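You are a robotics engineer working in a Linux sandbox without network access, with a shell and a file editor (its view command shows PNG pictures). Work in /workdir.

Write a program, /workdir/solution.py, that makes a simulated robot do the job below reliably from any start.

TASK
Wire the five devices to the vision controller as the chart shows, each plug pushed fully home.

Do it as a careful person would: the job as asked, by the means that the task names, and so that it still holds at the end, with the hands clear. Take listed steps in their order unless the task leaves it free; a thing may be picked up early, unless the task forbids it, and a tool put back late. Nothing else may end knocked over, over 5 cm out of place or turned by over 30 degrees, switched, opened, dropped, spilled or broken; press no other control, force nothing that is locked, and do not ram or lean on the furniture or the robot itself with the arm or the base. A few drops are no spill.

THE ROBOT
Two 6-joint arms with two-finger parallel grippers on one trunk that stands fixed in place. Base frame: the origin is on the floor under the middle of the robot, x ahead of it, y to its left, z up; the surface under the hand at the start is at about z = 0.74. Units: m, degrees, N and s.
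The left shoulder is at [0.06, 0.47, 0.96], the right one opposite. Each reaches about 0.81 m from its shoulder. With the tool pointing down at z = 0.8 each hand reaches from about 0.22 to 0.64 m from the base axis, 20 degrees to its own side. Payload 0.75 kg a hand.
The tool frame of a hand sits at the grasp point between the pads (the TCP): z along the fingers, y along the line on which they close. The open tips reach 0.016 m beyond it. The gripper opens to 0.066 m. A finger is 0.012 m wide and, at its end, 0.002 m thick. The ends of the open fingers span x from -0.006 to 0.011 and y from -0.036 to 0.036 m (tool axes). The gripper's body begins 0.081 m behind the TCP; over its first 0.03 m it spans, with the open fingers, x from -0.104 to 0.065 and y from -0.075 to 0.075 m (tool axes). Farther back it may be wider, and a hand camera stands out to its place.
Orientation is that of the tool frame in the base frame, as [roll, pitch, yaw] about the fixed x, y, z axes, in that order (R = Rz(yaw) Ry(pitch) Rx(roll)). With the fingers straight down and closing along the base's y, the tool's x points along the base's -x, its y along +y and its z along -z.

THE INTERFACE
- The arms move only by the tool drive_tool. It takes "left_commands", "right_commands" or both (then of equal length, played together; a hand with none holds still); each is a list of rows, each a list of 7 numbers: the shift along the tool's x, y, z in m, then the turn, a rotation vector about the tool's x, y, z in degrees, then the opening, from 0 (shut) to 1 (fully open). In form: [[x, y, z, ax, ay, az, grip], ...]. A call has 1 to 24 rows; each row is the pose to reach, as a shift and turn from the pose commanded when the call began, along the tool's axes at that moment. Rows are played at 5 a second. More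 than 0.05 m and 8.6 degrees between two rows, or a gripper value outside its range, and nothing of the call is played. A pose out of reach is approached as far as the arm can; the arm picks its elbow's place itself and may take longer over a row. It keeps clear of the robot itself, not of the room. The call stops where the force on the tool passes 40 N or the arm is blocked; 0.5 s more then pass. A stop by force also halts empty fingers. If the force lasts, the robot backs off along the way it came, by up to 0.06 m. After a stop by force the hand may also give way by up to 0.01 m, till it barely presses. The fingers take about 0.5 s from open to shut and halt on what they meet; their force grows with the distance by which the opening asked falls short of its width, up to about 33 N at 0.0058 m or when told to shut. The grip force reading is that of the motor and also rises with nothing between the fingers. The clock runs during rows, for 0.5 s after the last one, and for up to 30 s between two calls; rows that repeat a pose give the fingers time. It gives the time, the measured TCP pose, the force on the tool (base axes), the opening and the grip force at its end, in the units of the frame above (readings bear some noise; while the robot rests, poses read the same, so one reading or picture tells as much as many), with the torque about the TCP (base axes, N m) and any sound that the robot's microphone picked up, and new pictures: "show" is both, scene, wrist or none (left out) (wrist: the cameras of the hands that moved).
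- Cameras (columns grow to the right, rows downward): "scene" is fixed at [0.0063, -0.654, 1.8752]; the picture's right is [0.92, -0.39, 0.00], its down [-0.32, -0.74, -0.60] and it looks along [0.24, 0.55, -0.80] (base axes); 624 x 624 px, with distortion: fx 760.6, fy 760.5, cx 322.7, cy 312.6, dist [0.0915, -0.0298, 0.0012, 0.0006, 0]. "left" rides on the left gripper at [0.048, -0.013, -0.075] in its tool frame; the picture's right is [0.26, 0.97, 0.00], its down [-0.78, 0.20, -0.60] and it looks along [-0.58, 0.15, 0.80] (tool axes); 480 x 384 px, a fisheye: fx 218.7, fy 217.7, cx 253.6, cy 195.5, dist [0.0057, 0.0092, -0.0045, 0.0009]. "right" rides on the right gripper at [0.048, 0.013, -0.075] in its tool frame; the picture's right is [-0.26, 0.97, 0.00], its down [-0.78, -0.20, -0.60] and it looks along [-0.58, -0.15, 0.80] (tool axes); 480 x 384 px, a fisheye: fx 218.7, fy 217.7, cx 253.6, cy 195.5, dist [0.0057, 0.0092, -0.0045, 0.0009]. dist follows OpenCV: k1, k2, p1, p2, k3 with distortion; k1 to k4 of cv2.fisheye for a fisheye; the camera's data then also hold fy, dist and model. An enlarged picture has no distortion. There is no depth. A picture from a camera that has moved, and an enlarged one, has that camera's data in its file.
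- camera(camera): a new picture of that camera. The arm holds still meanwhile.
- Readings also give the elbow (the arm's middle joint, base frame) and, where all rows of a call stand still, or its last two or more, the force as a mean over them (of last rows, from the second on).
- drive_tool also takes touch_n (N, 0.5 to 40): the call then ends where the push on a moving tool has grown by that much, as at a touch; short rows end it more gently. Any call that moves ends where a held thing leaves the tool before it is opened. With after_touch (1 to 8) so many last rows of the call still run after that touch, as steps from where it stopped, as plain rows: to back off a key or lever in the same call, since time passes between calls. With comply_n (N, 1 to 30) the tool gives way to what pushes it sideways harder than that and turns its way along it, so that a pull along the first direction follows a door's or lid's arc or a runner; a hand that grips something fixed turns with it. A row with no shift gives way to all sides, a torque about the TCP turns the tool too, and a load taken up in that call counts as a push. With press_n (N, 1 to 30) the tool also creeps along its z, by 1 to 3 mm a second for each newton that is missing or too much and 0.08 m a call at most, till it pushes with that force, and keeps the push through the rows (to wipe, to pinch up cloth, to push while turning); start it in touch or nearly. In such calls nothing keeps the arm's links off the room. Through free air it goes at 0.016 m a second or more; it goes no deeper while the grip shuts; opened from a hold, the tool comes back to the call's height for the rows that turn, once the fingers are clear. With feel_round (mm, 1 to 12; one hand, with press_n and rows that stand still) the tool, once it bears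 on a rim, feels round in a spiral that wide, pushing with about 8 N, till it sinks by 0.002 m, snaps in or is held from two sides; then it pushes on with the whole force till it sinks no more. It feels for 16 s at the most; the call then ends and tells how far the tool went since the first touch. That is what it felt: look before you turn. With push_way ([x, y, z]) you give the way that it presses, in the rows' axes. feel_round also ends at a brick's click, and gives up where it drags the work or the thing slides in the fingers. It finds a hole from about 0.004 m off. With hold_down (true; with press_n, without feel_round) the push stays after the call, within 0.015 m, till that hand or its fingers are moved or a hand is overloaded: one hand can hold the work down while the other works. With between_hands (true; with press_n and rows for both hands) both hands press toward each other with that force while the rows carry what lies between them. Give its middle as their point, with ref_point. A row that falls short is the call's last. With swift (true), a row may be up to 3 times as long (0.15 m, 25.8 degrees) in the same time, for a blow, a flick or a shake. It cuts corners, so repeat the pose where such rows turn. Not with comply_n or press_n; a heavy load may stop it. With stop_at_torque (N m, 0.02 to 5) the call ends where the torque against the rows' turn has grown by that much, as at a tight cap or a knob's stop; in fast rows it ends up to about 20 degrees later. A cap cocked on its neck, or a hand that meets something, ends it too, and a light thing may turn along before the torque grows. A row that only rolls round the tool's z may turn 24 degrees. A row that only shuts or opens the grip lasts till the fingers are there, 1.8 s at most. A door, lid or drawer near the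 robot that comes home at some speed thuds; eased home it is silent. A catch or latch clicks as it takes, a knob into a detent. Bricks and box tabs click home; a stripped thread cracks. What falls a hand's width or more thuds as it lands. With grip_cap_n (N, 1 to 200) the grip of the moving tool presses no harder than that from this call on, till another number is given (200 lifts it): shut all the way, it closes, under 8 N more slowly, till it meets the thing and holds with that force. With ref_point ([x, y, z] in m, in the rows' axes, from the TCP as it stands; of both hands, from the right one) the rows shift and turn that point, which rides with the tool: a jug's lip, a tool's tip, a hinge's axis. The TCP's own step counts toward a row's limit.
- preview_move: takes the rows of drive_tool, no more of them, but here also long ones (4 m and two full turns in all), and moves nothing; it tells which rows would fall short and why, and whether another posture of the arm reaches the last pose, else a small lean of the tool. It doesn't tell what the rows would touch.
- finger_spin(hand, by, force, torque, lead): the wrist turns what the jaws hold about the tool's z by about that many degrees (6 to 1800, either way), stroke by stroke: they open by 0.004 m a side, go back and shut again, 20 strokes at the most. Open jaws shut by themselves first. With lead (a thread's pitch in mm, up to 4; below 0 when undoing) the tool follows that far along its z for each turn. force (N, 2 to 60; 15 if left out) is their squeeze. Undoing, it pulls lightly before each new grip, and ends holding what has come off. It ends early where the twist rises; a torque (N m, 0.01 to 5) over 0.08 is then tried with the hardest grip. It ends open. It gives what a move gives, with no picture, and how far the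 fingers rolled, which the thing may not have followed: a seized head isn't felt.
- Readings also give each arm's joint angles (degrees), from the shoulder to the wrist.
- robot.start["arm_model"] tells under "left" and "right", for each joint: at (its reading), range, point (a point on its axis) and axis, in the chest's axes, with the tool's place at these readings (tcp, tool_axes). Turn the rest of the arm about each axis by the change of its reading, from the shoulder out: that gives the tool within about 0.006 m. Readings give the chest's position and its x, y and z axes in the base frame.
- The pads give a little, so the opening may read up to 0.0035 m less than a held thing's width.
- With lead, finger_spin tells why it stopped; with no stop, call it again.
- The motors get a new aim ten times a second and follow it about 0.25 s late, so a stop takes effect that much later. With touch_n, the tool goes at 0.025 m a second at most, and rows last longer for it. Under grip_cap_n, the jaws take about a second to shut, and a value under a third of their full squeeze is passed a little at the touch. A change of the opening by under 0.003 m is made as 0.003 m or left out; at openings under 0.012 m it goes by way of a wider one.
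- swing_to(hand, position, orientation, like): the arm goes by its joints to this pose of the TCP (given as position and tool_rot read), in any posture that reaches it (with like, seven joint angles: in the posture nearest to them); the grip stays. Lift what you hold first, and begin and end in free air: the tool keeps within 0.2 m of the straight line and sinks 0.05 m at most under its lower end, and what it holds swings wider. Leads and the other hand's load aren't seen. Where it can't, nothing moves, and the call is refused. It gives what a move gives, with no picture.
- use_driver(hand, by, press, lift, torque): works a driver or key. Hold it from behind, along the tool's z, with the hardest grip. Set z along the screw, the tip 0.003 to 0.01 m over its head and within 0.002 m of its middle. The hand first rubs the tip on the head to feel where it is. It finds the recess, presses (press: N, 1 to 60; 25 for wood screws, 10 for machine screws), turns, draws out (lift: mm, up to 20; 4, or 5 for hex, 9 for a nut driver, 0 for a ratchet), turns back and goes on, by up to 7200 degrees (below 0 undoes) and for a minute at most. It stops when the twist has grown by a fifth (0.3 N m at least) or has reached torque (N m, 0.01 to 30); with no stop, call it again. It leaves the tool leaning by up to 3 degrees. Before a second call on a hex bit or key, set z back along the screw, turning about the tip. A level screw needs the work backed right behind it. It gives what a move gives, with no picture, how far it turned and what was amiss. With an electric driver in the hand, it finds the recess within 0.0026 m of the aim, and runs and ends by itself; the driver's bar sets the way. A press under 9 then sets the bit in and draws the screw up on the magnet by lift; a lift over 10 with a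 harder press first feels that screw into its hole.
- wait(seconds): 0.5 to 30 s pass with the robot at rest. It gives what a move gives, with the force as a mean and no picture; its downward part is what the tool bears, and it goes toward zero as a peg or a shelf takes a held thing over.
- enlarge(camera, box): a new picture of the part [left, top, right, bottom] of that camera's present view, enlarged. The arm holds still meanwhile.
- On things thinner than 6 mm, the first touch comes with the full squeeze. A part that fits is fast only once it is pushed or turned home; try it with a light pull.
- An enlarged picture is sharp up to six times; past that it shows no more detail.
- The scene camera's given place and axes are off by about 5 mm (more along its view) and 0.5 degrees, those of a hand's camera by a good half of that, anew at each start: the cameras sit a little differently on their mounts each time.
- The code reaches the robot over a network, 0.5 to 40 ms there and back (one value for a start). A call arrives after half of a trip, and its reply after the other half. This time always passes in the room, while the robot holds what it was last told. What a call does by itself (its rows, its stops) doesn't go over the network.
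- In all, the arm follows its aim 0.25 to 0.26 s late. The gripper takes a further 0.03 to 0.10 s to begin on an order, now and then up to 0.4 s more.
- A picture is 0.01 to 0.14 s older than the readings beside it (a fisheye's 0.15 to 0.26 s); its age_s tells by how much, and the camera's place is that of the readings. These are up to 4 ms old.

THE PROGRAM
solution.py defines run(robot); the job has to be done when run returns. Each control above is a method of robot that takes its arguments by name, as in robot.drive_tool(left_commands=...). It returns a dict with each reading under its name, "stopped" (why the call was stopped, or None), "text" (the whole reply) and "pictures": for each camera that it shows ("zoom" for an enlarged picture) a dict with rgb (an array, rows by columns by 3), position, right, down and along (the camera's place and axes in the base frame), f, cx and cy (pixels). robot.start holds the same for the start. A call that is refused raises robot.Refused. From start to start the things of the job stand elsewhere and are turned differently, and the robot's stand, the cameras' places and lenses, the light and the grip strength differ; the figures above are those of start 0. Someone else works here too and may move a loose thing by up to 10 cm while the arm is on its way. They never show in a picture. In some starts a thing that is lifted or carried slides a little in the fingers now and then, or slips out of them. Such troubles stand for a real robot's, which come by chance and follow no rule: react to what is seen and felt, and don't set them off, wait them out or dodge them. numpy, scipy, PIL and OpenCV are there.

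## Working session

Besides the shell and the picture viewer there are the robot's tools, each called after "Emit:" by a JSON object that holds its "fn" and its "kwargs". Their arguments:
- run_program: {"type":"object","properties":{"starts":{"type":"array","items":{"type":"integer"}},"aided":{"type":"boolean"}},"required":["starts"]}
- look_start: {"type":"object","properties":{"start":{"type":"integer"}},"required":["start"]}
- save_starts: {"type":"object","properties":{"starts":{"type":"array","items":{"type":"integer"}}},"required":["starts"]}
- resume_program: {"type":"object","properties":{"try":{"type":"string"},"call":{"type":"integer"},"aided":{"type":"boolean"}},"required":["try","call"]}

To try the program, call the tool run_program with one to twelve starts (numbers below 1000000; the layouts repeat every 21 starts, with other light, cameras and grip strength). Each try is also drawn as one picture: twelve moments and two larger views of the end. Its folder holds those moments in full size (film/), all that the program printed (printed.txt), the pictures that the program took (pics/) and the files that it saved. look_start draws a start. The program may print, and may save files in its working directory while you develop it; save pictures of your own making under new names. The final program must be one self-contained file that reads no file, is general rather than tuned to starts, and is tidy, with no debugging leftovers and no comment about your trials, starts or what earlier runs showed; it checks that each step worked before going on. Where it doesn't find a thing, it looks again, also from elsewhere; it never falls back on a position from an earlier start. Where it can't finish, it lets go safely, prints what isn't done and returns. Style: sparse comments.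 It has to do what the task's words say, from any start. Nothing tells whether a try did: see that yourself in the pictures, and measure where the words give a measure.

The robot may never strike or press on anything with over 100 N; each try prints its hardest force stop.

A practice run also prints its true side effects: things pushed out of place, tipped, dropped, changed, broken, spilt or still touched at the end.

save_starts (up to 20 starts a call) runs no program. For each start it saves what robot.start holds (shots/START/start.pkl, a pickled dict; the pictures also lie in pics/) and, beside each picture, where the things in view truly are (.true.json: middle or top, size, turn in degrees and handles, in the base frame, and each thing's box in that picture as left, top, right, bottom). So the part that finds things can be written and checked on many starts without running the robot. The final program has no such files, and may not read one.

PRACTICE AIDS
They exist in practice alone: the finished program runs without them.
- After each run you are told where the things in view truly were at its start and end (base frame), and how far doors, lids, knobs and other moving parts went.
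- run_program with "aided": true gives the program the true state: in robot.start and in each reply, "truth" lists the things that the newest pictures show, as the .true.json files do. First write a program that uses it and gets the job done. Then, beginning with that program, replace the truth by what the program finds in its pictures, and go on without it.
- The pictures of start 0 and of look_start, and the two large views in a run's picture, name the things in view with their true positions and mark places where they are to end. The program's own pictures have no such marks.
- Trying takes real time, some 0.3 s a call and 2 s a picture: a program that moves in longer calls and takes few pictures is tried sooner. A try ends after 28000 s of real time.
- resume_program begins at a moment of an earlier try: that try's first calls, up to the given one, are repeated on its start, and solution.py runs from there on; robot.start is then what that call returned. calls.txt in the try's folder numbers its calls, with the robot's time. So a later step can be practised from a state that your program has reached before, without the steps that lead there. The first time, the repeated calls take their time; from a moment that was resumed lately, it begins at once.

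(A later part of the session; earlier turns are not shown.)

```bash
cd /workdir; ls; ls src dev runs; wc -l src/*; cat build.py; cat src/10_geometry.py
```

```text
build.py
dev
pics
runs
shots
solution.py
src
start0
view
dev:
__pycache__
armfit.py
armfit2.py
ba1.pkl
ba1.py
ba2.py
ba3.py
base.py
cam.py
e1.py
face.py
fitall.py
font.py
font0.pkl
kin.py
m.py
mont.py
mont2.py
rec.py
rect1.py
sol.py
stiff.py
sweep.py
t1.pkl
t1.py
t2.py
t3.py
t4.py
t5.py
t6.py
tpl0.pkl
tpl0.py
tpl1.pkl
util.py
v4.py
vec.py
vec2.py
views.pkl
views2.pkl
views3.pkl
words0.pkl

runs:
002_start1
003_start0
004_start1
004_start2
004_start3
004_start4
004_start5
004_start6
005_start0
006_start0
007_start3
008_start11
008_start13
009_start0
009_start1
009_start2
009_start3

src:
10_geometry.py
20_glyphs.py
21_face.py
30_plugs.py
40_space.py
50_arm.py
60_cell.py
  142 src/10_geometry.py
   24 src/20_glyphs.py
  161 src/21_face.py
  206 src/30_plugs.py
   50 src/40_space.py
  142 src/50_arm.py
   71 src/60_cell.py
  796 total
import glob,sys
parts=sorted(glob.glob('/workdir/src/[0-9]*.py'))
s=''.join(open(p).read() for p in parts)
open('/workdir/dev/sol.py','w').write(s)
if len(sys.argv)>1:
    open('/workdir/solution.py','w').write(s+(open(sys.argv[1]).read() if sys.argv[1]!='final' else ''))
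import cv2
import numpy as np
from scipy.spatial.transform import Rotation

MM = 0.001
DEG = np.pi / 180
HANDS = ('left', 'right')
SIDE = {'left': 1.0, 'right': -1.0}
TABLE = 0.74


# ---------------------------------------------------------------- geometry

def frame(R=None, p=(0, 0, 0)):
    T = np.eye(4)
    if R is not None:
        T[:3, :3] = R
    T[:3, 3] = p
    return T


def shift(x=0.0, y=0.0, z=0.0):
    return frame(None, (x, y, z))


def turn(axis, angle):
    c, s = np.cos(angle), np.sin(angle)
    i, j = (axis + 1) % 3, (axis + 2) % 3
    T = np.eye(4)
    T[i, i], T[i, j], T[j, i], T[j, j] = c, -s, s, c
    return T


def inv(T):
    return frame(T[:3, :3].T, -T[:3, :3].T @ T[:3, 3])


def place(T, X):
    return np.asarray(X, float) @ T[:3, :3].T + T[:3, 3]


def twist(d):
    return frame(cv2.Rodrigues(np.array(d[3:6], float))[0], d[:3])


def untwist(T):
    return np.r_[T[:3, 3], Rotation.from_matrix(T[:3, :3]).as_rotvec()]


def unit(v):
    return v / (np.linalg.norm(v, axis=-1, keepdims=True) + 1e-12)


def wrap(a):
    return (a + np.pi) % (2 * np.pi) - np.pi


def heading(T):
    return np.arctan2(T[1, 0], T[0, 0])


def spread(length, angle):
    return np.diag(1 / np.repeat([length, angle], 3) ** 2)


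def tool_axes(pitch, yaw=0.0, lean=0.0):
    """Fingers down, tipped by pitch toward the heading yaw and rolled by lean about it."""
    return turn(2, yaw) @ turn(0, lean) @ turn(1, np.pi - pitch)


# ---------------------------------------------------------------- kinematics

UPPER, BEND, FORE, REACH = np.hypot(0.3, 0.05955), np.arctan2(0.05955, 0.3), 0.3, 0.19975


def shoulder(hand):
    return np.array([0.06, 0.47 * SIDE[hand], 0.96])


def links(hand, q):
    """Frames at the elbow, the wrist and the tool."""
    elbow = frame(None, shoulder(hand)) @ turn(2, q[0]) @ turn(1, q[1] + BEND) @ shift(z=UPPER)
    wrist = elbow @ turn(1, q[2] - BEND) @ shift(z=FORE) @ turn(2, q[3])
    return elbow, wrist, wrist @ turn(1, q[4]) @ turn(2, q[5]) @ shift(z=REACH)


def forward(hand, q):
    return links(hand, q)[2]


def joints(hand, T):
    w = T[:3, 3] - REACH * T[:3, 2] - shoulder(hand)
    d = np.linalg.norm(w)
    if not 0.1 < d < UPPER + FORE - 1e-4:
        return None
    waist, slope = np.arctan2(w[1], w[0]), np.arctan2(np.hypot(w[0], w[1]), w[2])
    upper = slope - np.arccos((UPPER ** 2 + d * d - FORE ** 2) / (2 * UPPER * d)) - BEND
    fore = slope + np.arccos((FORE ** 2 + d * d - UPPER ** 2) / (2 * FORE * d))
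    M = (turn(2, waist) @ turn(1, fore)).T @ T
    return np.array([waist, upper, fore - upper, np.arctan2(M[1, 2], M[0, 2]),
                     np.arccos(np.clip(M[2, 2], -1, 1)), np.arctan2(M[2, 1], -M[2, 0])])


# ---------------------------------------------------------------- pictures

class Picture:
    def __init__(self, data):
        self.rgb = np.ascontiguousarray(data['rgb'])
        self.gray = self.rgb.astype(np.float32).mean(2)
        self.f = np.array([data['f'], data.get('fy', data['f'])])
        self.c = np.array([data['cx'], data['cy']])
        self.fisheye = data.get('model') == 'fisheye'
        self.k = data.get('dist')
        u, _, v = np.linalg.svd(np.array([data['right'], data['down'], data['along']]).T)
        self.pose = frame(u @ v, data['position'])

    def stretch(self, t):
        k, t2 = self.k, t * t
        return 1 + t2 * (k[0] + t2 * (k[1] + t2 * (k[2] + t2 * k[3])))

    def project(self, X):
        if not self.fisheye:
            return X[..., :2] / np.maximum(X[..., 2:], 1e-4) * self.f + self.c
        r = np.hypot(X[..., :1], X[..., 1:2]) + 1e-12
        t = np.arctan2(r, X[..., 2:])
        return X[..., :2] * (t * self.stretch(t) / r) * self.f + self.c

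    def rays(self, uv):
        v = (np.asarray(uv, float) - self.c) / self.f
        if not self.fisheye:
            return unit(np.concatenate([v, np.ones_like(v[..., :1])], -1))
        t = r = np.hypot(v[..., :1], v[..., 1:]) + 1e-12
        for _ in range(6):
            t = r / self.stretch(t)
        return np.concatenate([v / r * np.sin(t), np.cos(t)], -1)

    def inside(self, uv, margin=2):
        return ((uv > margin) & (uv < np.array(self.gray.shape[::-1]) - 1 - margin)).all(-1)

    def sample(self, X, image=None):
        uv = self.project(X).astype(np.float32)
        return cv2.remap(self.gray if image is None else image, uv[..., 0], uv[..., 1], cv2.INTER_LINEAR)
```

```bash
cd /workdir; cat src/20_glyphs.py | cut -c1-200 | head -40; cat src/21_face.py
```

```text
# ---------------------------------------------------------------- the lettered faces of the rig
# Rig frame: origin on the controller's face at socket height, x into the face, y to the left.

GLYPHS = {
    'A': '0 60 22 0 37 0 59 60 46 60 41 45 18 45 13 60, 29 10 21 35 38 35',
    'C': '30 -1 44 2 52 9 55 16 44 19 39 12 30 9 19 12 13 21 13 37 18 47 30 51 40 48 45 40 56 44 49 55 30 61 12 56 3 47 0 30 3 14 13 3',
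    'D': '0 0 22 0 38 3 49 12 53 30 49 46 39 57 24 60 0 60, 13 10 24 10 35 13 40 22 40 37 35 47 24 50 13 50',
    'E': '0 0 47 0 47 10 13 10 13 25 45 25 45 34 13 34 13 50 49 50 49 60 0 60',
    'G': '31 -1 45 2 54 9 57 15 45 18 40 12 31 9 19 12 13 22 13 37 19 48 31 51 40 49 46 46 46 38 32 38 32 29 58 29 58 51 46 58 30 61 13 56 3 46 0 30 3 14 14 3',
    'H': '0 0 13 0 13 24 39 24 39 0 51 0 51 60 39 60 39 34 13 34 13 60 0 60',
    'I': '0 0 13 0 13 60 0 60',
    'K': '0 0 13 0 13 27 40 0 54 0 29 25 56 60 42 60 20 32 13 38 13 60 0 60',
    'L': '0 0 13 0 13 50 45 50 45 60 0 60',
    'M': '0 0 17 0 31 46 44 0 61 0 61 60 50 60 50 11 35 60 26 60 11 11 11 60 0 60',
    'N': '0 0 14 0 40 45 40 0 51 0 51 60 37 60 11 14 11 60 0 60',
    'O': '30 -1 47 3 57 13 61 30 57 46 46 57 30 61 14 57 3 46 0 30 3 13 14 3, 30 9 42 13 48 23 48 37 42 47 30 51 19 47 13 37 13 23 19 13',
    'R': '0 0 30 0 43 2 50 9 52 18 49 29 39 35 55 60 41 60 27 37 13 37 13 60 0 60, 13 10 29 10 37 12 39 18 37 25 29 27 13 27',
    'S': '25 -1 41 2 49 14 37 16 33 10 25 8 16 11 14 16 18 21 40 27 49 35 50 46 43 57 25 61 8 57 0 45 12 43 17 50 26 51 35 49 38 43 34 37 11 31 3 23 2 12 10 2',
    'T': '0 0 51 0 51 10 32 10 32 60 19 60 19 10 0 10',
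    'V': '0 0 13 0 28 48 44 0 57 0 35 60 22 60',
    'W': '0 0 13 0 23 48 34 0 48 0 59 48 69 0 82 0 67 60 52 60 41 13 30 60 16 60',
}
# word: letter height, height over the socket, left edges of the letters, half size of the socket's outline (mm)
WORDS = {
    'NETWORK': (5.07, 18.57, (-18.7, -13.41, -8.87, -4.54, 2.74, 8.55, 13.83), (7.0, 5.0)),
    'CAMERA': (5.87, 18.57, (-18.51, -12.55, -6.05, 1.12, 6.74, 12.49), (7.0, 5.0)),
    'LIGHT': (7.8, 18.51, (-16.28, -9.46, -6.51, 2.45, 10.05), (3.67,)),
    'TRIGGER': (5.86, 18.6, (-19.01, -13.4, -7.42, -5.26, 1.23, 7.91, 13.55), (2.67,)),
    'READER': (6.17, 18.62, (-18.31, -11.85, -6.45, 0.47, 6.77, 12.75), (7.16, 3.27)),
    'MONITOR': (5.6, 18.46, (-18.35, -11.91, -5.35, 0.48, 2.25, 7.25, 13.62), (8.18, 3.2)),
    'VISIONCONTROLLER': (5.35, -24.47, (-40.56, -34.97, -33.1, -27.82, -25.89, -19.75, -12.35, -6.94, -0.82, 4.33,
                                        9.42, 14.63, 20.75, 25.41, 30.07, 35.17), ()),
}
PORTS = {'NETWORK': 0.1125, 'CAMERA': 0.0675, 'LIGHT': 0.0225, 'TRIGGER': -0.0225, 'READER': -0.0675,
         'MONITOR': -0.1125}
DEVICES = {'CAMERA': 0.3835, 'LIGHT': 0.2865, 'TRIGGER': 0.1925, 'READER': -0.1995, 'MONITOR': -0.3375}
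LABELS = [*PORTS.items(), *DEVICES.items(), ('VISIONCONTROLLER', 0.0)]
SOCKET_Z = 0.782
DOT = 0.1 * MM
drawn = {}


def lettering(word, blur):
    """The word and its socket's outline as an image centred on the socket, DOT to the pixel."""
    if (word, blur) in drawn:
        return drawn[word, blur]
    if blur:
        image = cv2.GaussianBlur(lettering(word, 0), (0, 0), blur)
    else:
        cap, z, edges, outline = WORDS[word]
        nx, nz = (250 if outline else 470), 320
        fine = np.zeros((4 * (2 * nz + 1), 4 * (2 * nx + 1)), np.uint8)
        for letter, x in zip(word, edges):
            loops = [np.array(s.split(), float).reshape(-1, 2) for s in GLYPHS[letter].split(',')]
            loops = [((p - [0, 30]) * cap / 60 + [x, -z]) * 10 + [nx + 0.375, nz + 0.375] for p in loops]
            cv2.fillPoly(fine, [np.round(p * 64).astype(np.int32) for p in loops], 255, cv2.LINE_8, 4)
        image = cv2.resize(fine.astype(np.float32) / 255, None, fx=0.25, fy=0.25, interpolation=cv2.INTER_AREA)
        if outline:
            X, Z = np.meshgrid(np.arange(-nx, nx + 1) / 10, np.arange(-nz, nz + 1) / 10)
            d = np.hypot(X, Z) - outline[0] if len(outline) == 1 else np.maximum(abs(X) - outline[0], abs(Z) - outline[1])
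            image += (0.65 * np.exp(-0.5 * (d / 0.25) ** 2)).astype(np.float32)
    drawn[word, blur] = image
    return image


def face_grid(y, z, ny, nz, step):
    Y, Z = np.meshgrid(y - np.arange(-ny, ny + 1) * step, z - np.arange(-nz, nz + 1) * step)
    return np.stack([0 * Y, Y, Z], -1)


def pattern(word, y, z, ny, nz, step, blur):
    image = lettering(word, round(1.3 ** round(np.log(blur / DOT) / np.log(1.3)), 2))
    uv = ((np.array(image.shape[::-1]) - 1) / 2 - face_grid(y, z, ny, nz, step)[..., 1:] / DOT).astype(np.float32)
    return cv2.remap(image, uv[..., 0], uv[..., 1], cv2.INTER_LINEAR)


def patches(word):
    z, outline = WORDS[word][1] * MM, WORDS[word][3]
    if not outline:
        return [(y * MM, z, 0.005, 0.0038) for y in range(-36, 37, 8)]
    socket = [(0, 0, 0.0055, 0.0055)] if len(outline) == 1 else [(y, 0, 0.0045, 0.007) for y in (-0.006, 0.006)]
    return [(y * MM, z, 0.0045, 0.0055) for y in range(-15, 16, 6)] + socket


def match_patch(pic, rig, word, y0, patch, search):
    """Where a bit of lettering shows: its place on the rig, its ray, its spread and its score."""
    y, z, hy, hz = patch
    X = np.array([0, y0 + y, z])
    v = place(rig, X)
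    if v[2] < 0.5 * np.linalg.norm(v) or v @ rig[:3, 0] < 0.35 * np.linalg.norm(v):
        return None
    uv = pic.project(place(rig, X + np.array([[0, 0, 0], [0, MM, 0], [0, 0, MM], [0, hy, hz], [0, -hy, hz],
                                              [0, hy, -hz], [0, -hy, -hz]])))
    pixel = MM / np.sqrt(np.linalg.norm(uv[1] - uv[0]) * np.linalg.norm(uv[2] - uv[0]))
    if not pic.inside(uv).all() or pixel > 0.9 * MM:
        return None
    step = max(0.15 * MM, 0.6 * pixel)
    ny, nz, n = int(hy / step), int(hz / step), int(search / step) + 2
    seen = pic.sample(place(rig, face_grid(X[1], z, ny + n, nz + n, step)))
    s = cv2.matchTemplate(seen, pattern(word, y, z, ny, nz, step, np.hypot(0.14 * MM, 1.1 * pixel)), cv2.TM_CCOEFF_NORMED)
    j, i = np.unravel_index(s.argmax(), s.shape)
    if min(i, j) == 0 or max(i, j) == 2 * n or s[j, i] < 0.78:
        return None
    s = s[j - 1:j + 2, i - 1:i + 2].astype(float)
    cross = (s[2, 2] + s[0, 0] - s[2, 0] - s[0, 2]) / 4
    curve = -np.array([[s[1] @ [1, -2, 1], cross], [cross, s[:, 1] @ [1, -2, 1]]])
    if np.linalg.eigvalsh(curve)[0] < 1e-4:
        return None
    d = np.clip(np.linalg.solve(curve, np.array([s[1, 2] - s[1, 0], s[2, 1] - s[0, 1]]) / 2), -1, 1) + [i - n, j - n]
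    sigma = max(0.04 * MM, 0.2 * pixel) * (1 + 8 * (1 - s[1, 1]))
    return np.r_[X, unit(place(rig, X - np.r_[0, d] * step)), sigma]


def match_face(pics, camera, search):
    rig, found = inv(camera), []
    for word, y0 in LABELS:
        for patch in patches(word):
            for pic in pics[::-1]:
                m = match_patch(pic, rig, word, y0, patch, search)
                if m is not None:
                    found.append(m)
                    break
    return np.array(found).reshape(-1, 7)


def face_error(camera, found):
    c, d = camera[:3, 3], found[:, 3:6] @ camera[:3, :3].T
    return (c - d * c[0] / d[:, :1] - found[:, :3])[:, 1:] / found[:, 6:]


def solve_face(guess, found, prior):
    """Robust camera pose from the matches, with the information that they give on it."""
    d = np.zeros(6)
    for scale in (100, 30, 10, 5, 3, 2, 2, 2, 2):
        camera = guess @ twist(d)
        e = face_error(camera, found)
        w = np.repeat((1 + (e ** 2).sum(1) / scale ** 2) ** (-1.0 if scale > 3 else -2.0), 2)
        J = np.stack([(face_error(camera @ twist(k * 1e-6), found) - e).ravel() for k in np.eye(6)], 1) / 1e-6
        info = J.T @ (J * w[:, None])
        d -= np.linalg.solve(info + prior, J.T @ (w * e.ravel()) + prior @ d)
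    return guess @ twist(d), info, found[np.linalg.norm(e, axis=1) < 3]


def fit_face(pics, guess, prior, searches=(0.004, 0.0012)):
    camera = guess
    for search in searches:
        found = match_face(pics, camera, search)
        if len(found) < 2:
            return guess, np.zeros((6, 6)), found[:0]
        camera, info, good = solve_face(guess, found, prior)
    return camera, info, good


def search_face(pic, guess):
    """The camera's pose on the rig from a guess that may be some centimetres and degrees off."""
    step, rig, c = 0.6 * MM, inv(guess), guess[:3, 3]
    way = guess[:3, :3] @ pic.rays(np.array(pic.gray.shape[::-1]) / 2)
    middle = np.array([0, *(c - c[0] * way / way[0])[1:]])
    kernel = np.ones((int(pic.f[0] * 0.025) | 1,) * 2, np.uint8)
    ground = cv2.morphologyEx(pic.gray, cv2.MORPH_OPEN, kernel)
    strokes = (np.minimum(pic.gray - ground, 90) * (ground < 130)).astype(np.float32)
    grid = face_grid(0, 0, int(0.12 / step), int(0.08 / step), step)
    grain = np.random.default_rng(0).random(grid.shape[:2], np.float32) * 8
    shapes = {word: pattern(word, 0, 0.0185, 35, 9, step, 0.6 * MM) for word in PORTS}
    hits = []
    for scale in np.exp(np.arange(-0.24, 0.25, 0.04)):
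        for angle in np.arange(-9, 10, 3) * DEG:
            points = scale * place(turn(0, angle), grid) + middle
            seen = pic.sample(place(rig, points), strokes) + grain
            for word, shape in shapes.items():
                s = cv2.matchTemplate(seen, shape, cv2.TM_CCOEFF_NORMED)
                j, i = np.unravel_index(s.argmax(), s.shape)
                hits.append((s[j, i], word, scale, angle, points[j + 9, i + 35]))
    best = guess, np.zeros((6, 6)), []
    for _, word, scale, angle, X in sorted(hits, key=lambda h: -h[0])[:6]:
        for y in (y for name, y in LABELS if name == word and abs(y - X[1]) < 0.19):
            start = shift(0, y, 0.0185) @ turn(0, -angle) @ frame(guess[:3, :3], (c - X) / scale)
            fit = fit_face([pic], start, spread(0.02, 0.2), (0.005, 0.003, 0.0012))
            if len(fit[2]) > len(best[2]):
                best = fit
        if len(best[2]) >= 20:
            break
    return best
```

```bash
cd /workdir; cat src/30_plugs.py src/40_space.py
```

```text
# ---------------------------------------------------------------- plugs in pictures
# Plug frame: origin at the middle of the body's front, x along the nose, y across its width.

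class Kind:
    def __init__(self, colour, device, width, height, length, nose, boot, round_body=False):
        self.colour, self.device, self.round = colour, device, round_body
        self.width, self.height, self.length = width * MM, height * MM, length * MM
        self.nose, self.boot = np.array(nose) * MM, np.array(boot) * MM
        self.tip = self.nose[0]
        self.middle = np.array([-self.length / 2, 0, 0])
        self.build()

    def build(self):
        L, r = self.length, self.width / 2
        if self.round:
            self.body = rings((0, r - 0.6 * MM), (-0.6 * MM, r), (-L + 0.9 * MM, r), (-L, r - 0.9 * MM))
            n, s = self.nose[0], self.nose[1] / 2
            self.pin = rings((0, s), (n - 2 * MM, s), (n, s - 1.0 * MM))
        else:
            self.body = rounded_box(np.array([L, self.width, self.height]) / 2, 1.3 * MM) + self.middle
            n, half = self.nose[0], self.nose[1:] / 2
            self.pin = np.array([[x, a * (half[0] - c), b * (half[1] - c)] for x, c in ((0, 0), (n - 2 * MM, 0), (n, 1.2 * MM))
                                 for a in (-1, 1) for b in (-1, 1)])
        end, r = -L - self.boot[0], self.boot[1] / 2
        self.sleeve = rings((-L, r), (end + 1.2 * MM, r), (end, r - 1.2 * MM))
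        self.stub = rings((end, 2.3 * MM), (end - 12 * MM, 2.3 * MM))


def rings(*sections):
    a = np.arange(32) * np.pi / 16
    return np.concatenate([np.c_[np.full(32, x), r * np.cos(a), r * np.sin(a)] for x, r in sections])


def rounded_box(half, radius):
    signs = np.array([[a, b, c] for a in (-1, 1) for b in (-1, 1) for c in (-1, 1)])
    ways = unit(np.array([[a, b, c] for a in range(3) for b in range(3) for c in range(3) if max(a, b, c) == 2], float))
    return (signs[:, None] * (half - radius + radius * ways)).reshape(-1, 3)


KINDS = {k.colour: k for k in (
    Kind('green', 'CAMERA', 15, 14, 28, (13, 11.7, 8), (8, 7.5)),
    Kind('red', 'LIGHT', 13, 13, 30, (10, 5.5, 5.5), (8, 7.5), True),
    Kind('yellow', 'TRIGGER', 13, 13, 30, (14, 3.5, 3.5), (8, 7.5), True),
    Kind('white', 'READER', 18, 12, 28, (9, 12, 4.5), (8, 7.5)),
    Kind('blue', 'MONITOR', 21, 12, 28, (9, 14, 4.5), (8, 7.5)),
)}


def ramp(x, low, high):
    return np.clip((x - low) / (high - low), 0, 1)


def likeness(rgb, colour, wood):
    """How much each pixel looks like that colour, 0 to 1; wood is the table's colour in the same camera."""
    r, g, b = np.moveaxis(rgb.astype(np.float32), -1, 0)
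    top = np.maximum(r, np.maximum(g, b))
    scale = top + 0.5 * wood[1]
    if colour == 'dark':
        return ramp(top / wood[0], 0.5, 0.3)
    if colour == 'white':
        warmth = (wood[0] - wood[2]) / (wood[0] + 0.5 * wood[1])
        return (ramp((r - b) / scale, 0.72 * warmth, 0.45 * warmth) * ramp((top - np.minimum(r, g)) / scale, 0.2, 0.14)
                * ramp(top / wood[1], 0.35, 0.55))
    if colour == 'red':
        return ramp((r - g - np.maximum(g - b, 0)) / scale, 0.1, 0.24)
    if colour == 'yellow':
        return ramp((g - b - np.abs(r - g)) / scale, 0.1, 0.22)
    if colour == 'green':
        return ramp((g - np.maximum(r, b)) / scale, 0.02, 0.12)
    return ramp((b - r) / scale, 0.22, 0.34) * ramp((b - g) / scale, 0.03, 0.1)


def hull(pic, T, solid):
    X = place(T, solid)
    order = cv2.convexHull((X[:, :2] / np.maximum(X[:, 2:], 1e-3) * 1000).astype(np.float32), returnPoints=False)[:, 0]
    return solid[order], pic.project(X[order])


def covered(uv, polygon, margin):
    edge = np.roll(polygon, -1, 0) - polygon
    normal = unit(np.c_[edge[:, 1], -edge[:, 0]])
    return ((uv[:, None] - polygon) * normal).sum(-1).max(1) < margin


def silhouette(pic, T, solids, covers=(), spacing=6.0):
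    """Points along the outline of convex solids, with their pixels and outward normals."""
    hulls = [hull(pic, T, s) for s in solids]
    points = []
    for i, (X, uv) in enumerate(hulls):
        edge = np.roll(uv, -1, 0) - uv
        along = np.r_[0, np.cumsum(np.linalg.norm(edge, axis=1) + 1e-9)]
        at = np.linspace(0, along[-1], int(np.clip(along[-1] / spacing, 12, 300)), endpoint=False)
        k = np.searchsorted(along, at, 'right') - 1
        P = X[k] + ((at - along[k]) / np.diff(along)[k])[:, None] * (np.roll(X, -1, 0) - X)[k]
        pixel = pic.project(place(T, P))
        keep = pic.inside(pixel, 4)
        for polygon in [h[1] for j, h in enumerate(hulls) if j != i] + list(covers):
            keep &= ~covered(pixel, polygon, 2.0)
        points.append(np.c_[P, pixel, unit(np.c_[edge[k, 1], -edge[k, 0]]), np.full(len(k), i)][keep])
    points = np.concatenate(points)
    return points[:, :3], points[:, 3:5], points[:, 5:7], points[:, 7].astype(int)


def find_edges(pic, uv, normal, reach, like):
    """How far out along each normal the colour ends, and how clearly."""
    n, side = int(reach) + 5, np.c_[-normal[:, 1], normal[:, 0]]
    line = uv[:, None] + np.arange(-n, n + 1)[:, None] * normal[:, None]
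    rgb = 0
    for s in (-1, 0, 1):
        at = (line + s * side[:, None]).astype(np.float32)
        rgb = rgb + cv2.remap(pic.rgb, at[..., 0], at[..., 1], cv2.INTER_LINEAR, borderMode=cv2.BORDER_REPLICATE) / np.float32(3)
    total = np.cumsum(like(rgb), 1)
    k = np.arange(5, 2 * n - 4)
    step = (total[:, k - 1] - total[:, k - 5] - total[:, k + 4] + total[:, k]) / 4
    rows = np.arange(len(uv))
    best = (step - 0.2 * np.abs(k - n) / n).argmax(1)
    slope = np.linalg.norm(np.gradient(rgb, axis=1), axis=-1)
    near = k[best][:, None] + np.arange(-2, 3)
    peak = near[rows, slope[rows[:, None], near].argmax(1)]
    a, b, c = (slope[rows, peak + i] for i in (-1, 0, 1))
    return peak - n + np.clip(0.5 * (a - c) / np.minimum(a - 2 * b + c, -1e-6), -1, 1), step[rows, best]


def fit_outline(pic, guess, prior, outline, like, reaches):
    """Pose in the camera at which outline(T) lies on the picture's edges, its information and its share of hits."""
    d, info, share = np.zeros(6), np.zeros((6, 6)), 0.0
    for reach in reaches:
        X, uv, normal, _ = outline(guess @ twist(d))
        if len(X) < 8:
            return guess, np.zeros((6, 6)), 0.0
        offset, clear = find_edges(pic, uv, normal, reach, like)
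        target, sigma = uv + offset[:, None] * normal, max(1.0, reach / 4)

        def error(d):
            return ((pic.project(place(guess @ twist(d), X)) - target) * normal).sum(1)

        for scale in (3 * sigma, 1.5 * sigma, sigma):
            e = error(d)
            J = np.stack([error(d + k * 1e-6) - e for k in np.eye(6)], 1) / 1e-6
            w = ramp(clear, 0.15, 0.5) / (1 + (e / (2 * scale)) ** 2) ** 2 / (2.5 * sigma) ** 2
            info = J.T @ (J * w[:, None])
            d = d - np.linalg.solve(info + prior, J.T @ (w * e) + prior @ d)
        share = np.mean((np.abs(error(d)) < 2.0) & (clear > 0.3))
    return guess @ twist(d), info, share


def plug_outline(pic, kind, covers=()):
    return lambda T: silhouette(pic, T, [kind.body, kind.sleeve], [hull(pic, T, kind.stub)[1], *covers])


def table_grid(low, high, step, z):
    X, Y = np.meshgrid(np.arange(low[0], high[0], step), np.arange(low[1], high[1], step))
    return np.stack([X, Y, np.full_like(X, z)], -1)


def best_lie(like, grid, kind, eye, step=MM):
    """Scores of the plug's shape on a map of its colour, at the best place for each heading."""
    middle = grid[grid.shape[0] // 2, grid.shape[1] // 2]
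    slant = (middle - eye)[:2] / (eye - middle)[2]
    n, lies = int(0.044 / step), []
    for yaw in np.arange(36) * 10 * DEG:
        def paint(*solids):
            image = np.zeros((2 * n + 1, 2 * n + 1), np.uint8)
            for solid in solids:
                P = place(turn(2, yaw), solid - kind.middle)
                cv2.fillConvexPoly(image, cv2.convexHull(np.int32(((P[:, :2] + P[:, 2:] * slant) / step + n) * 16)), 1, shift=4)
            return image
        body, whole = paint(kind.body), paint(kind.body, kind.sleeve, kind.stub)
        tail = whole - body
        free = paint(kind.pin) if kind.colour == 'white' else 0 * body
        rim = cv2.dilate(paint(kind.body, kind.sleeve, kind.pin), np.ones((7, 7), np.uint8)) & ~cv2.dilate(whole | free, np.ones((3, 3), np.uint8)) & 1
        shape = 0.7 * body / body.sum() + 0.3 * tail / max(tail.sum(), 1) - 0.8 * rim / rim.sum()
        score = cv2.matchTemplate(like, shape.astype(np.float32), cv2.TM_CCORR)
        j, i = np.unravel_index(score.argmax(), score.shape)
        lies.append((float(score[j, i]), frame(None, grid[j + n, i + n]) @ turn(2, yaw) @ frame(None, -kind.middle)))
    return lies


def spot_plugs(pic, camera, kind, wood, low, high, step=MM):
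    """Plugs of this kind that lie on the table between low and high: (score, pose), best first."""
    view, z = inv(camera), TABLE + kind.height / 2

    def colour_map(grid):
        X = place(view, grid)
        return likeness(pic.sample(X, pic.rgb), kind.colour, wood) * (X[..., 2] > 0.01)

    grid = table_grid(low, high, step, z)
    depth = cv2.distanceTransform((colour_map(grid) > 0.5).astype(np.uint8), cv2.DIST_L2, 5) * step
    found = []
    for _ in range(8):
        j, i = np.unravel_index(depth.argmax(), depth.shape)
        if depth[j, i] < 4.6 * MM:
            break
        cv2.circle(depth, (int(i), int(j)), int(0.017 / step), 0, -1)
        near = table_grid(grid[j, i] - 0.058, grid[j, i] + 0.0585, step, z)
        score, T = max(best_lie(colour_map(near).astype(np.float32), near, kind, camera[:3, 3]), key=lambda lie: lie[0])
        if score > 0.45:
            found.append((score, T))
    found.sort(key=lambda f: -f[0])
    return [f for i, f in enumerate(found) if all(apart(f[1], g[1], kind) > 0.011 for g in found[:i])]


def apart(A, B, kind):
    return np.linalg.norm(place(A, kind.middle)[:2] - place(B, kind.middle)[:2])


# ---------------------------------------------------------------- the hand's shape and the room it has

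def fingers(width):
    one = np.array([[7.7, 0, 16.2], [7.7, 2, 16.2], [-2.1, 0, 15.8], [-2.1, 2, 15.8], [17.7, 4.4, -30], [17.7, 19.7, -30],
                    [-18.2, 4.4, -30], [-18.2, 18, -30]]) * MM + [0, width / 2 + 0.1 * MM, 0]
    return [one, one * [1, -1, 1]]


PAD = np.array([0.003, 0, 0.012])


def box_skin(low, high, step=12):
    axes = [np.linspace(a, b, int((b - a) / step) + 2) for a, b in zip(low, high)]
    X = np.stack(np.meshgrid(*axes), -1).reshape(-1, 3)
    return X[((X == low) | (X == high)).sum(1) >= 2] * MM


HOUSING = np.concatenate([box_skin(*b) for b in (
    ((-40, -75, -100), (27, 75, -75)), ((-122, -22, -137), (-68, 22, -93)), ((37, -25, -93), (60, 25, -70)),
    ((-45, -30, -135), (20, 30, -100)), ((-35, -35, -235), (35, 35, -135)))])
FINGER = np.concatenate([box_skin((-31, 4, -75), (26, 30, -46))] +
                        [fingers(0)[0][:4] * (1 - t) + fingers(0)[0][4:] * t for t in np.linspace(0, 1.3, 7)])
# boxes in the rig frame, mm
RIG_BOXES = np.array([
    ((0, -135, -42), (110, 135, 44)), ((0, -228, -42), (55, -171, 33)), ((0, -390, -42), (60, -285, 32)),
    ((48, -428, 25), (90, -248, 85)), ((60, -428, 85), (90, -248, 115)), ((67, -428, 115), (90, -248, 140)),
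    ((0, 358, -42), (50, 409, 32)), ((8, 366, 32), (42, 401, 70)), ((0, 248, -42), (75, 325, 45)),
    ((0, 170, -42), (45, 215, 32)), ((12, 168, 32), (30, 217, 76)), ((-4, -450, -42), (120, 440, -38)),
    ((130, -350, -42), (400, 350, 300))]) * MM
PLATFORM = np.array([((-1, -1, 0), (0.175, 1, 0.833))])


def hand_points(width):
    one = FINGER + [0, width / 2, 0]
    return np.concatenate([HOUSING, one, one * [1, -1, 1]])


def box_distance(X, boxes):
    d = np.maximum(boxes[:, 0] - X[:, None], X[:, None] - boxes[:, 1])
    return (np.linalg.norm(np.maximum(d, 0), axis=-1) + np.minimum(d.max(-1), 0)).min()


def ease(q):
    """How far a posture is from the joints' limits and from the stretched elbow and wrist, in radians."""
    if q is None:
        return -1.0
    low, high = np.array([-170, -95, 32, -160, 8, -170]) * DEG, np.array([170, 69, 172, 160, 124, 170]) * DEG
    return np.minimum(q - low, high - q).min()
```

```bash
cd /workdir; cat src/50_arm.py src/60_cell.py; cat dev/e1.py dev/util.py dev/rec.py
```

```text
# ---------------------------------------------------------------- the arms

def sag(hand, q):
    """How far the links hang beyond the motors' readings."""
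    return np.zeros(6)


class Arm:
    """One arm. Poses are those of the true tool; the readings differ from them by calibrated joint offsets."""

    def __init__(self, cell, hand):
        self.cell, self.hand = cell, hand
        self.offsets, self.fix = np.zeros(6), np.eye(4)
        self.lag = np.array([[-0.1, -1.1, -0.6, -0.4, -0.35, -0.4], [0.1, 0.35, 0.6, 0.4, 0.35, 0.4]]) * DEG
        start = cell.robot.start
        self.note(start)
        self.command, self.opening = self.read, self.width
        self.rated_mount = inv(self.read) @ Picture(start['pictures'][hand]).pose
        self.mount = self.rated_mount
        self.wood = np.array([200.0, 165, 125])

    def note(self, reply):
        h = self.hand
        self.width, self.force = reply[h + '_width'], np.array(reply[h + '_contact_force'])
        self.q = np.radians(np.delete(reply[h + '_joint angles'], 2)) * np.where([1, 0, 0, 1, 0, 1], -SIDE[h], 1)
        self.reading(frame(Rotation.from_euler('xyz', reply[h + '_tool_rot'], degrees=True).as_matrix(), reply[h + '_position']))

    def reading(self, T):
        self.read, q = T, joints(self.hand, T)
        if q is not None and np.abs(q - self.q).max() < 5 * DEG:
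            self.q = q

    def model(self, q, offsets=None):
        return forward(self.hand, q + sag(self.hand, q) + (self.offsets if offsets is None else offsets))

    @property
    def pose(self):
        return self.fix @ self.model(self.q)

    @property
    def camera(self):
        return self.pose @ self.mount

    def posture(self, T):
        """The readings at which the true tool is at T."""
        q = joints(self.hand, inv(self.fix) @ T)
        return None if q is None else q - self.offsets - sag(self.hand, q - self.offsets)

    def rows(self, poses, opening):
        steps = np.array([untwist(inv(self.command) @ T) for T in poses]) * np.repeat([1, 1 / DEG], 3)
        return {self.hand + '_commands': [[*map(float, s), float(np.clip(opening / 0.066, 0, 1))] for s in steps]}

    def play(self, poses, opening=None, **options):
        self.opening = self.opening if opening is None else opening
        for i in range(0, len(poses), 24):
            reply = self.cell.call('drive_tool', **self.rows(poses[i:i + 24], self.opening), **options)
            self.command = poses[i:i + 24][-1]
            if reply['stopped'] or any('out of reach' in key for key in reply):
                self.command = self.read
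                return False
        return True

    def sweep(self, q0, q1, step=0.025):
        far = np.linalg.norm(forward(self.hand, q1)[:3, 3] - forward(self.hand, q0)[:3, 3])
        n = int(max(1, np.ceil(np.abs(q1 - q0).max() / (4 * DEG)), np.ceil(far / step)))
        return [q0 + (q1 - q0) * (i + 1) / n for i in range(n)]

    def follow(self, postures, hold=1, step=0.025, **options):
        """Goes through the postures, each joint commanded ahead by what it has been seen to trail."""
        start = joints(self.hand, self.command)
        start = self.q if start is None else start
        way = postures[-1] - (postures[-2] if len(postures) > 1 else self.q)
        moves, up = np.abs(way) > 0.06 * DEG, (way > 0).astype(int)
        goal = postures[-1] + np.where(moves, self.lag[up, range(6)], np.clip(start - self.q, *self.lag))
        corners = [start, *postures[:-1], goal]
        path = [q for a, b in zip(corners, corners[1:]) for q in self.sweep(a, b, step)]
        done = self.play([forward(self.hand, q) for q in path + path[-1:] * hold], **options)
        if done:
            trail = np.clip(goal - self.q, -3 * DEG, 3 * DEG)
            self.lag[up[moves], np.arange(6)[moves]] = trail[moves]
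        return done

    def move(self, T, tolerance=None, point=PAD, tries=4, **options):
        """A short move to T, repeated till that point of the tool is within the tolerance."""
        q = self.posture(T)
        if q is None:
            return False
        for _ in range(tries if tolerance else 1):
            if not self.follow([q], **options):
                return False
            if not tolerance or np.linalg.norm(place(self.pose, point) - place(T, point)) < tolerance:
                break
        return True

    def grip(self, opening, rows=1, **options):
        return self.play([self.command] * rows, opening, **options)

    def swing(self, T):
        """Sets the command outright to a pose in the readings' frame."""
        angles = Rotation.from_matrix(T[:3, :3]).as_euler('xyz', degrees=True)
        like = np.insert(np.degrees(joints(self.hand, T)) * np.where([1, 0, 0, 1, 0, 1], -SIDE[self.hand], 1), 2, 0)
        self.cell.call('swing_to', hand=self.hand, position=T[:3, 3].tolist(), orientation=angles.tolist(), like=like.tolist())
        self.command = T

    def look(self, at=None, size=120):
        """The whole fisheye picture, or an enlarged one round a point of the room."""
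        if at is None:
            pic = self.whole = Picture(self.cell.call('camera', camera=self.hand)['pictures'][self.hand])
        else:
            lens = self.cell.lenses[self.hand]
            corner = np.clip(lens.project(place(inv(self.camera), at)) - size / 2, 0, np.array(lens.gray.shape[::-1]) - size)
            box = [int(v) for v in (*corner, *(corner + size))]
            pic = Picture(self.cell.call('enlarge', camera=self.hand, box=box)['pictures']['zoom'])
        self.reading(pic.pose @ inv(self.rated_mount))
        return pic

    def finger_outline(self, pic):
        def outline(T):
            X, uv, normal, part = silhouette(pic, T, fingers(self.width), spacing=4 if pic.fisheye else 8)
            keep = X[:, 2] > -0.022
            return X[keep], uv[keep], normal[keep], part[keep]
        return outline

    def find_mount(self, pic):
        """Where the camera sits on the hand, from the fingertips' outline against the table."""
        self.wood = wood_colour(pic, self.wood)
        prior, best = spread(0.004, 0.3 * DEG), (0, None)
        for guess in (self.mount, self.rated_mount):
            T, _, share = fit_outline(pic, inv(guess), prior, self.finger_outline(pic), lambda v: likeness(v, 'dark', self.wood),
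                                      (12, 8, 5, 3, 3) if pic.fisheye else (24, 16, 8, 4, 3))
            best = max(best, (share, inv(T)), key=lambda b: b[0])
        if best[0] > 0.5:
            self.mount = best[1]
        return best[0]


def wood_colour(pic, default):
    r, g, b = pic.rgb[::4, ::4].reshape(-1, 3).T.astype(float)
    wood = (r > 90) & (r > 1.05 * g) & (r < 1.45 * g) & (g > 1.05 * b) & (g < 1.7 * b)
    return np.median([r[wood], g[wood], b[wood]], axis=1) if wood.mean() > 0.08 else default


# ---------------------------------------------------------------- the work cell

class Cell:
    """Both arms, the rig's place and the calibration that ties them together."""

    def __init__(self, robot):
        self.robot, self.sound = robot, ''
        self.lenses = {h: Picture(robot.start['pictures'][h]) for h in HANDS}
        self.arms = {h: Arm(self, h) for h in HANDS}
        self.views = []
        self.rig = shift(0.52, 0, SOCKET_Z)

    def call(self, name, **arguments):
        reply = getattr(self.robot, name)(**arguments)
        if 'left_position' in reply:
            for arm in self.arms.values():
                arm.note(reply)
        return reply

    def remember(self, arm, camera, info):
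        slack = np.linalg.inv(spread(0.8 * MM, 0.2 * DEG))
        weight = np.linalg.inv(np.linalg.inv(info + spread(1, 10)) * 0.15 + slack)
        self.views.append((arm, arm.q.copy(), camera @ inv(arm.mount), inv(arm.mount), np.linalg.cholesky(weight).T))

    def calibrate(self):
        """Fits the rig's place and both arms' joint offsets to all views of the lettering."""
        def rig_at(x):
            return shift(x[0], x[1], SOCKET_Z) @ turn(2, x[2])

        def errors(x):
            rig = rig_at(x)
            return np.array([L @ untwist(back @ inv(rig @ tool) @ arm.model(q, x[3 + 6 * HANDS.index(arm.hand):][:6]) @ inv(back))
                             for arm, q, tool, back, L in self.views])

        usual = np.r_[0.52, np.zeros(14)]
        prior = 1 / np.r_[0.05, 0.1, 3 * DEG, np.tile([1.2, 0.8, 0.8, 3, 3, 3], 2) * DEG] ** 2
        x = np.r_[self.rig[:2, 3], heading(self.rig), *(self.arms[h].offsets for h in HANDS)]
        for i in range(4):
            e = errors(x)
            w = np.repeat(1 / (1 + (e ** 2).sum(1) / 30) if i > 1 else np.ones(len(e)), 6)
            J = np.stack([(errors(x + k * 1e-6) - e).ravel() for k in np.eye(15)], 1) / 1e-6
            x -= np.linalg.solve(J.T @ (J * w[:, None]) + np.diag(prior), J.T @ (w * e.ravel()) + prior * (x - usual))
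        self.rig = rig_at(x)
        for i, h in enumerate(HANDS):
            self.arms[h].offsets, self.arms[h].fix = x[3 + 6 * i:][:6], np.eye(4)
        return np.linalg.norm(errors(x), axis=1)

    def room(self, T, width):
        """The hand's least distance from the rig and from the robot's platform."""
        X = place(T, hand_points(width))
        return min(box_distance(place(inv(self.rig), X), RIG_BOXES), box_distance(X, PLATFORM))

    def sight(self, arm, y, wide=False):
        """Looks at the lettering round y on the rig and adds the view to the calibration."""
        pics = [arm.look(), arm.look(place(self.rig, [0, y, 0.005]), 200)]
        guess = inv(self.rig) @ arm.camera
        camera, info, good = fit_face(pics, guess, spread(0.02, 0.1), (0.008, 0.003, 0.0012))
        if wide or len(good) < 14:
            camera, info, good = max((camera, info, good), search_face(pics[1], guess), key=lambda f: len(f[2]))
            camera, info, good = fit_face(pics, camera, spread(0.02, 0.1), (0.002, 0.0012))
        if len(good) < (16 if wide else 8):
            return False
        self.remember(arm, camera, info)
        self.calibrate()
        return True


def parking(hand):
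    return shift(0.27, 0.5 * SIDE[hand], 1.03) @ tool_axes(0)


import sys; sys.path.insert(0,'/workdir/dev')
import pickle
from rec import Rec
np.set_printoptions(precision=2,suppress=True,linewidth=200)
U=np.repeat([1000,1/DEG],3)
def run(robot):
    robot=Rec(robot); c=Cell(robot); rng=np.random.default_rng(0); D=[]
    try:
        for h in HANDS:
            a=c.arms[h]; s1=a.find_mount(c.lenses[h]); m1=a.mount
            a.move(shift(0.36,0.33*SIDE[h],0.98)@tool_axes(-15*DEG)); s2=a.find_mount(a.look(place(a.pose,[0,0,0]),200))
            print(h,s1,s2,untwist(inv(a.rated_mount)@m1)*U,untwist(inv(m1)@a.mount)*U,a.wood)
            a.swing(parking(h))
        for h in HANDS:
            a=c.arms[h]; s=SIDE[h]
            a.move(shift(0.38,0.08*s,0.90)@tool_axes(55*DEG,-15*DEG*s),hold=2)
            print(h,c.sight(a,-c.rig[1,3],True),c.rig[:3,3],np.degrees(heading(c.rig)),np.degrees(a.offsets))
            for i in range(14):
                while True:
                    y=s*rng.uniform(-0.1,0.35); yaw=rng.uniform(-45,45)*DEG if i<8 else rng.choice([-1,1])*rng.uniform(50,110)*DEG
                    d=rng.uniform(0.07,0.16); T=c.rig@shift(-d,y-d*np.tan(np.clip(yaw,-0.6,0.6))*0.7,rng.uniform(0.03,0.08))@tool_axes(rng.uniform(15,45)*DEG if i<8 else rng.uniform(0,30)*DEG,yaw)
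                    q=a.posture(T)
                    if ease(q)>0.1 and all(c.room(a.model(k),0.066)>0.025 and a.model(k)[2,3]>0.79 for k in a.sweep(a.q,q)): break
                a.move(T,hold=2); e=untwist(inv(T)@a.pose)*U
                cam=inv(c.rig)@a.camera; yy=cam[1,3]+np.clip(np.tan(np.clip(yaw,-0.9,0.9))*-cam[0,3],-0.15,0.15); yy=min((y for _,y in LABELS),key=lambda y:abs(y-yy))
                pred=inv(c.rig)@a.pose; ok=c.sight(a,yy)
                print(i,ok,int(yaw/DEG),e,untwist(inv(pred)@c.views[-1][2])*U if ok else '',np.degrees(a.offsets))
            a.follow([a.posture(shift(z=0.1)@a.pose),joints(h,parking(h))])
        print(c.calibrate(),c.rig[:3,3])
    finally:
        robot.save(); pickle.dump([(v[0].hand,*v[1:]) for v in c.views],open('views.pkl','wb'))
import sys; sys.path.insert(0,'/workdir/dev')
import pickle,time
from sol import *
np.set_printoptions(precision=2,suppress=True,linewidth=200)
U=np.repeat([1000,1/DEG],3)
def overlay(pic,T,solids,col=(255,0,255),im=None,s=1):
    if im is None: im=cv2.resize(pic.rgb,None,fx=s,fy=s,interpolation=cv2.INTER_CUBIC)
    for S in solids:
        uv=hull(pic,T,S)[1]; cv2.polylines(im,[np.int32(((uv+0.5)*s-0.5)*16)],True,col,1,cv2.LINE_AA,4)
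    return im
def montage(ims,n,path='/workdir/view/a.png',w=None,rot=True):
    h0=max(i.shape[0] for i in ims); w0=max(i.shape[1] for i in ims)
    ims=[np.pad(i[::-1,::-1] if rot else i,((0,h0-i.shape[0]),(0,w0-i.shape[1]),(0,0))) for i in ims]
    while len(ims)%n: ims.append(0*ims[0])
    im=np.vstack([np.hstack(ims[i:i+n]) for i in range(0,len(ims),n)])
    if w: im=cv2.resize(im,None,fx=w/im.shape[1],fy=w/im.shape[1],interpolation=cv2.INTER_AREA)
    cv2.imwrite(path,im[...,::-1])
def rd_pose(r,h): return frame(Rotation.from_euler('xyz',r[h+'_tool_rot'],degrees=True).as_matrix(),r[h+'_position'])
import json,glob
def load(run,n):
    f=glob.glob(f'/workdir/runs/{run}/pics/{n:03d}_*.png')[0]; d=json.load(open(f[:-3]+'json')); d['rgb']=cv2.imread(f)[...,::-1]
    return Picture(d)
import pickle,numpy as np
class Rec:
    def __init__(s,robot):
        s.r=robot; s.start=robot.start; s.Refused=robot.Refused; s.log=[]; s.n=0
    def __getattr__(s,name):
        f=getattr(s.r,name)
        def g(**kw):
            r=f(**kw); s.n+=1+len(r.get('pictures') or {})*0
            s.log.append((name,kw,{k:v for k,v in r.items() if k!='pictures'})); return r
        return g
    def save(s): pickle.dump(s.log,open('log.pkl','wb'))
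```

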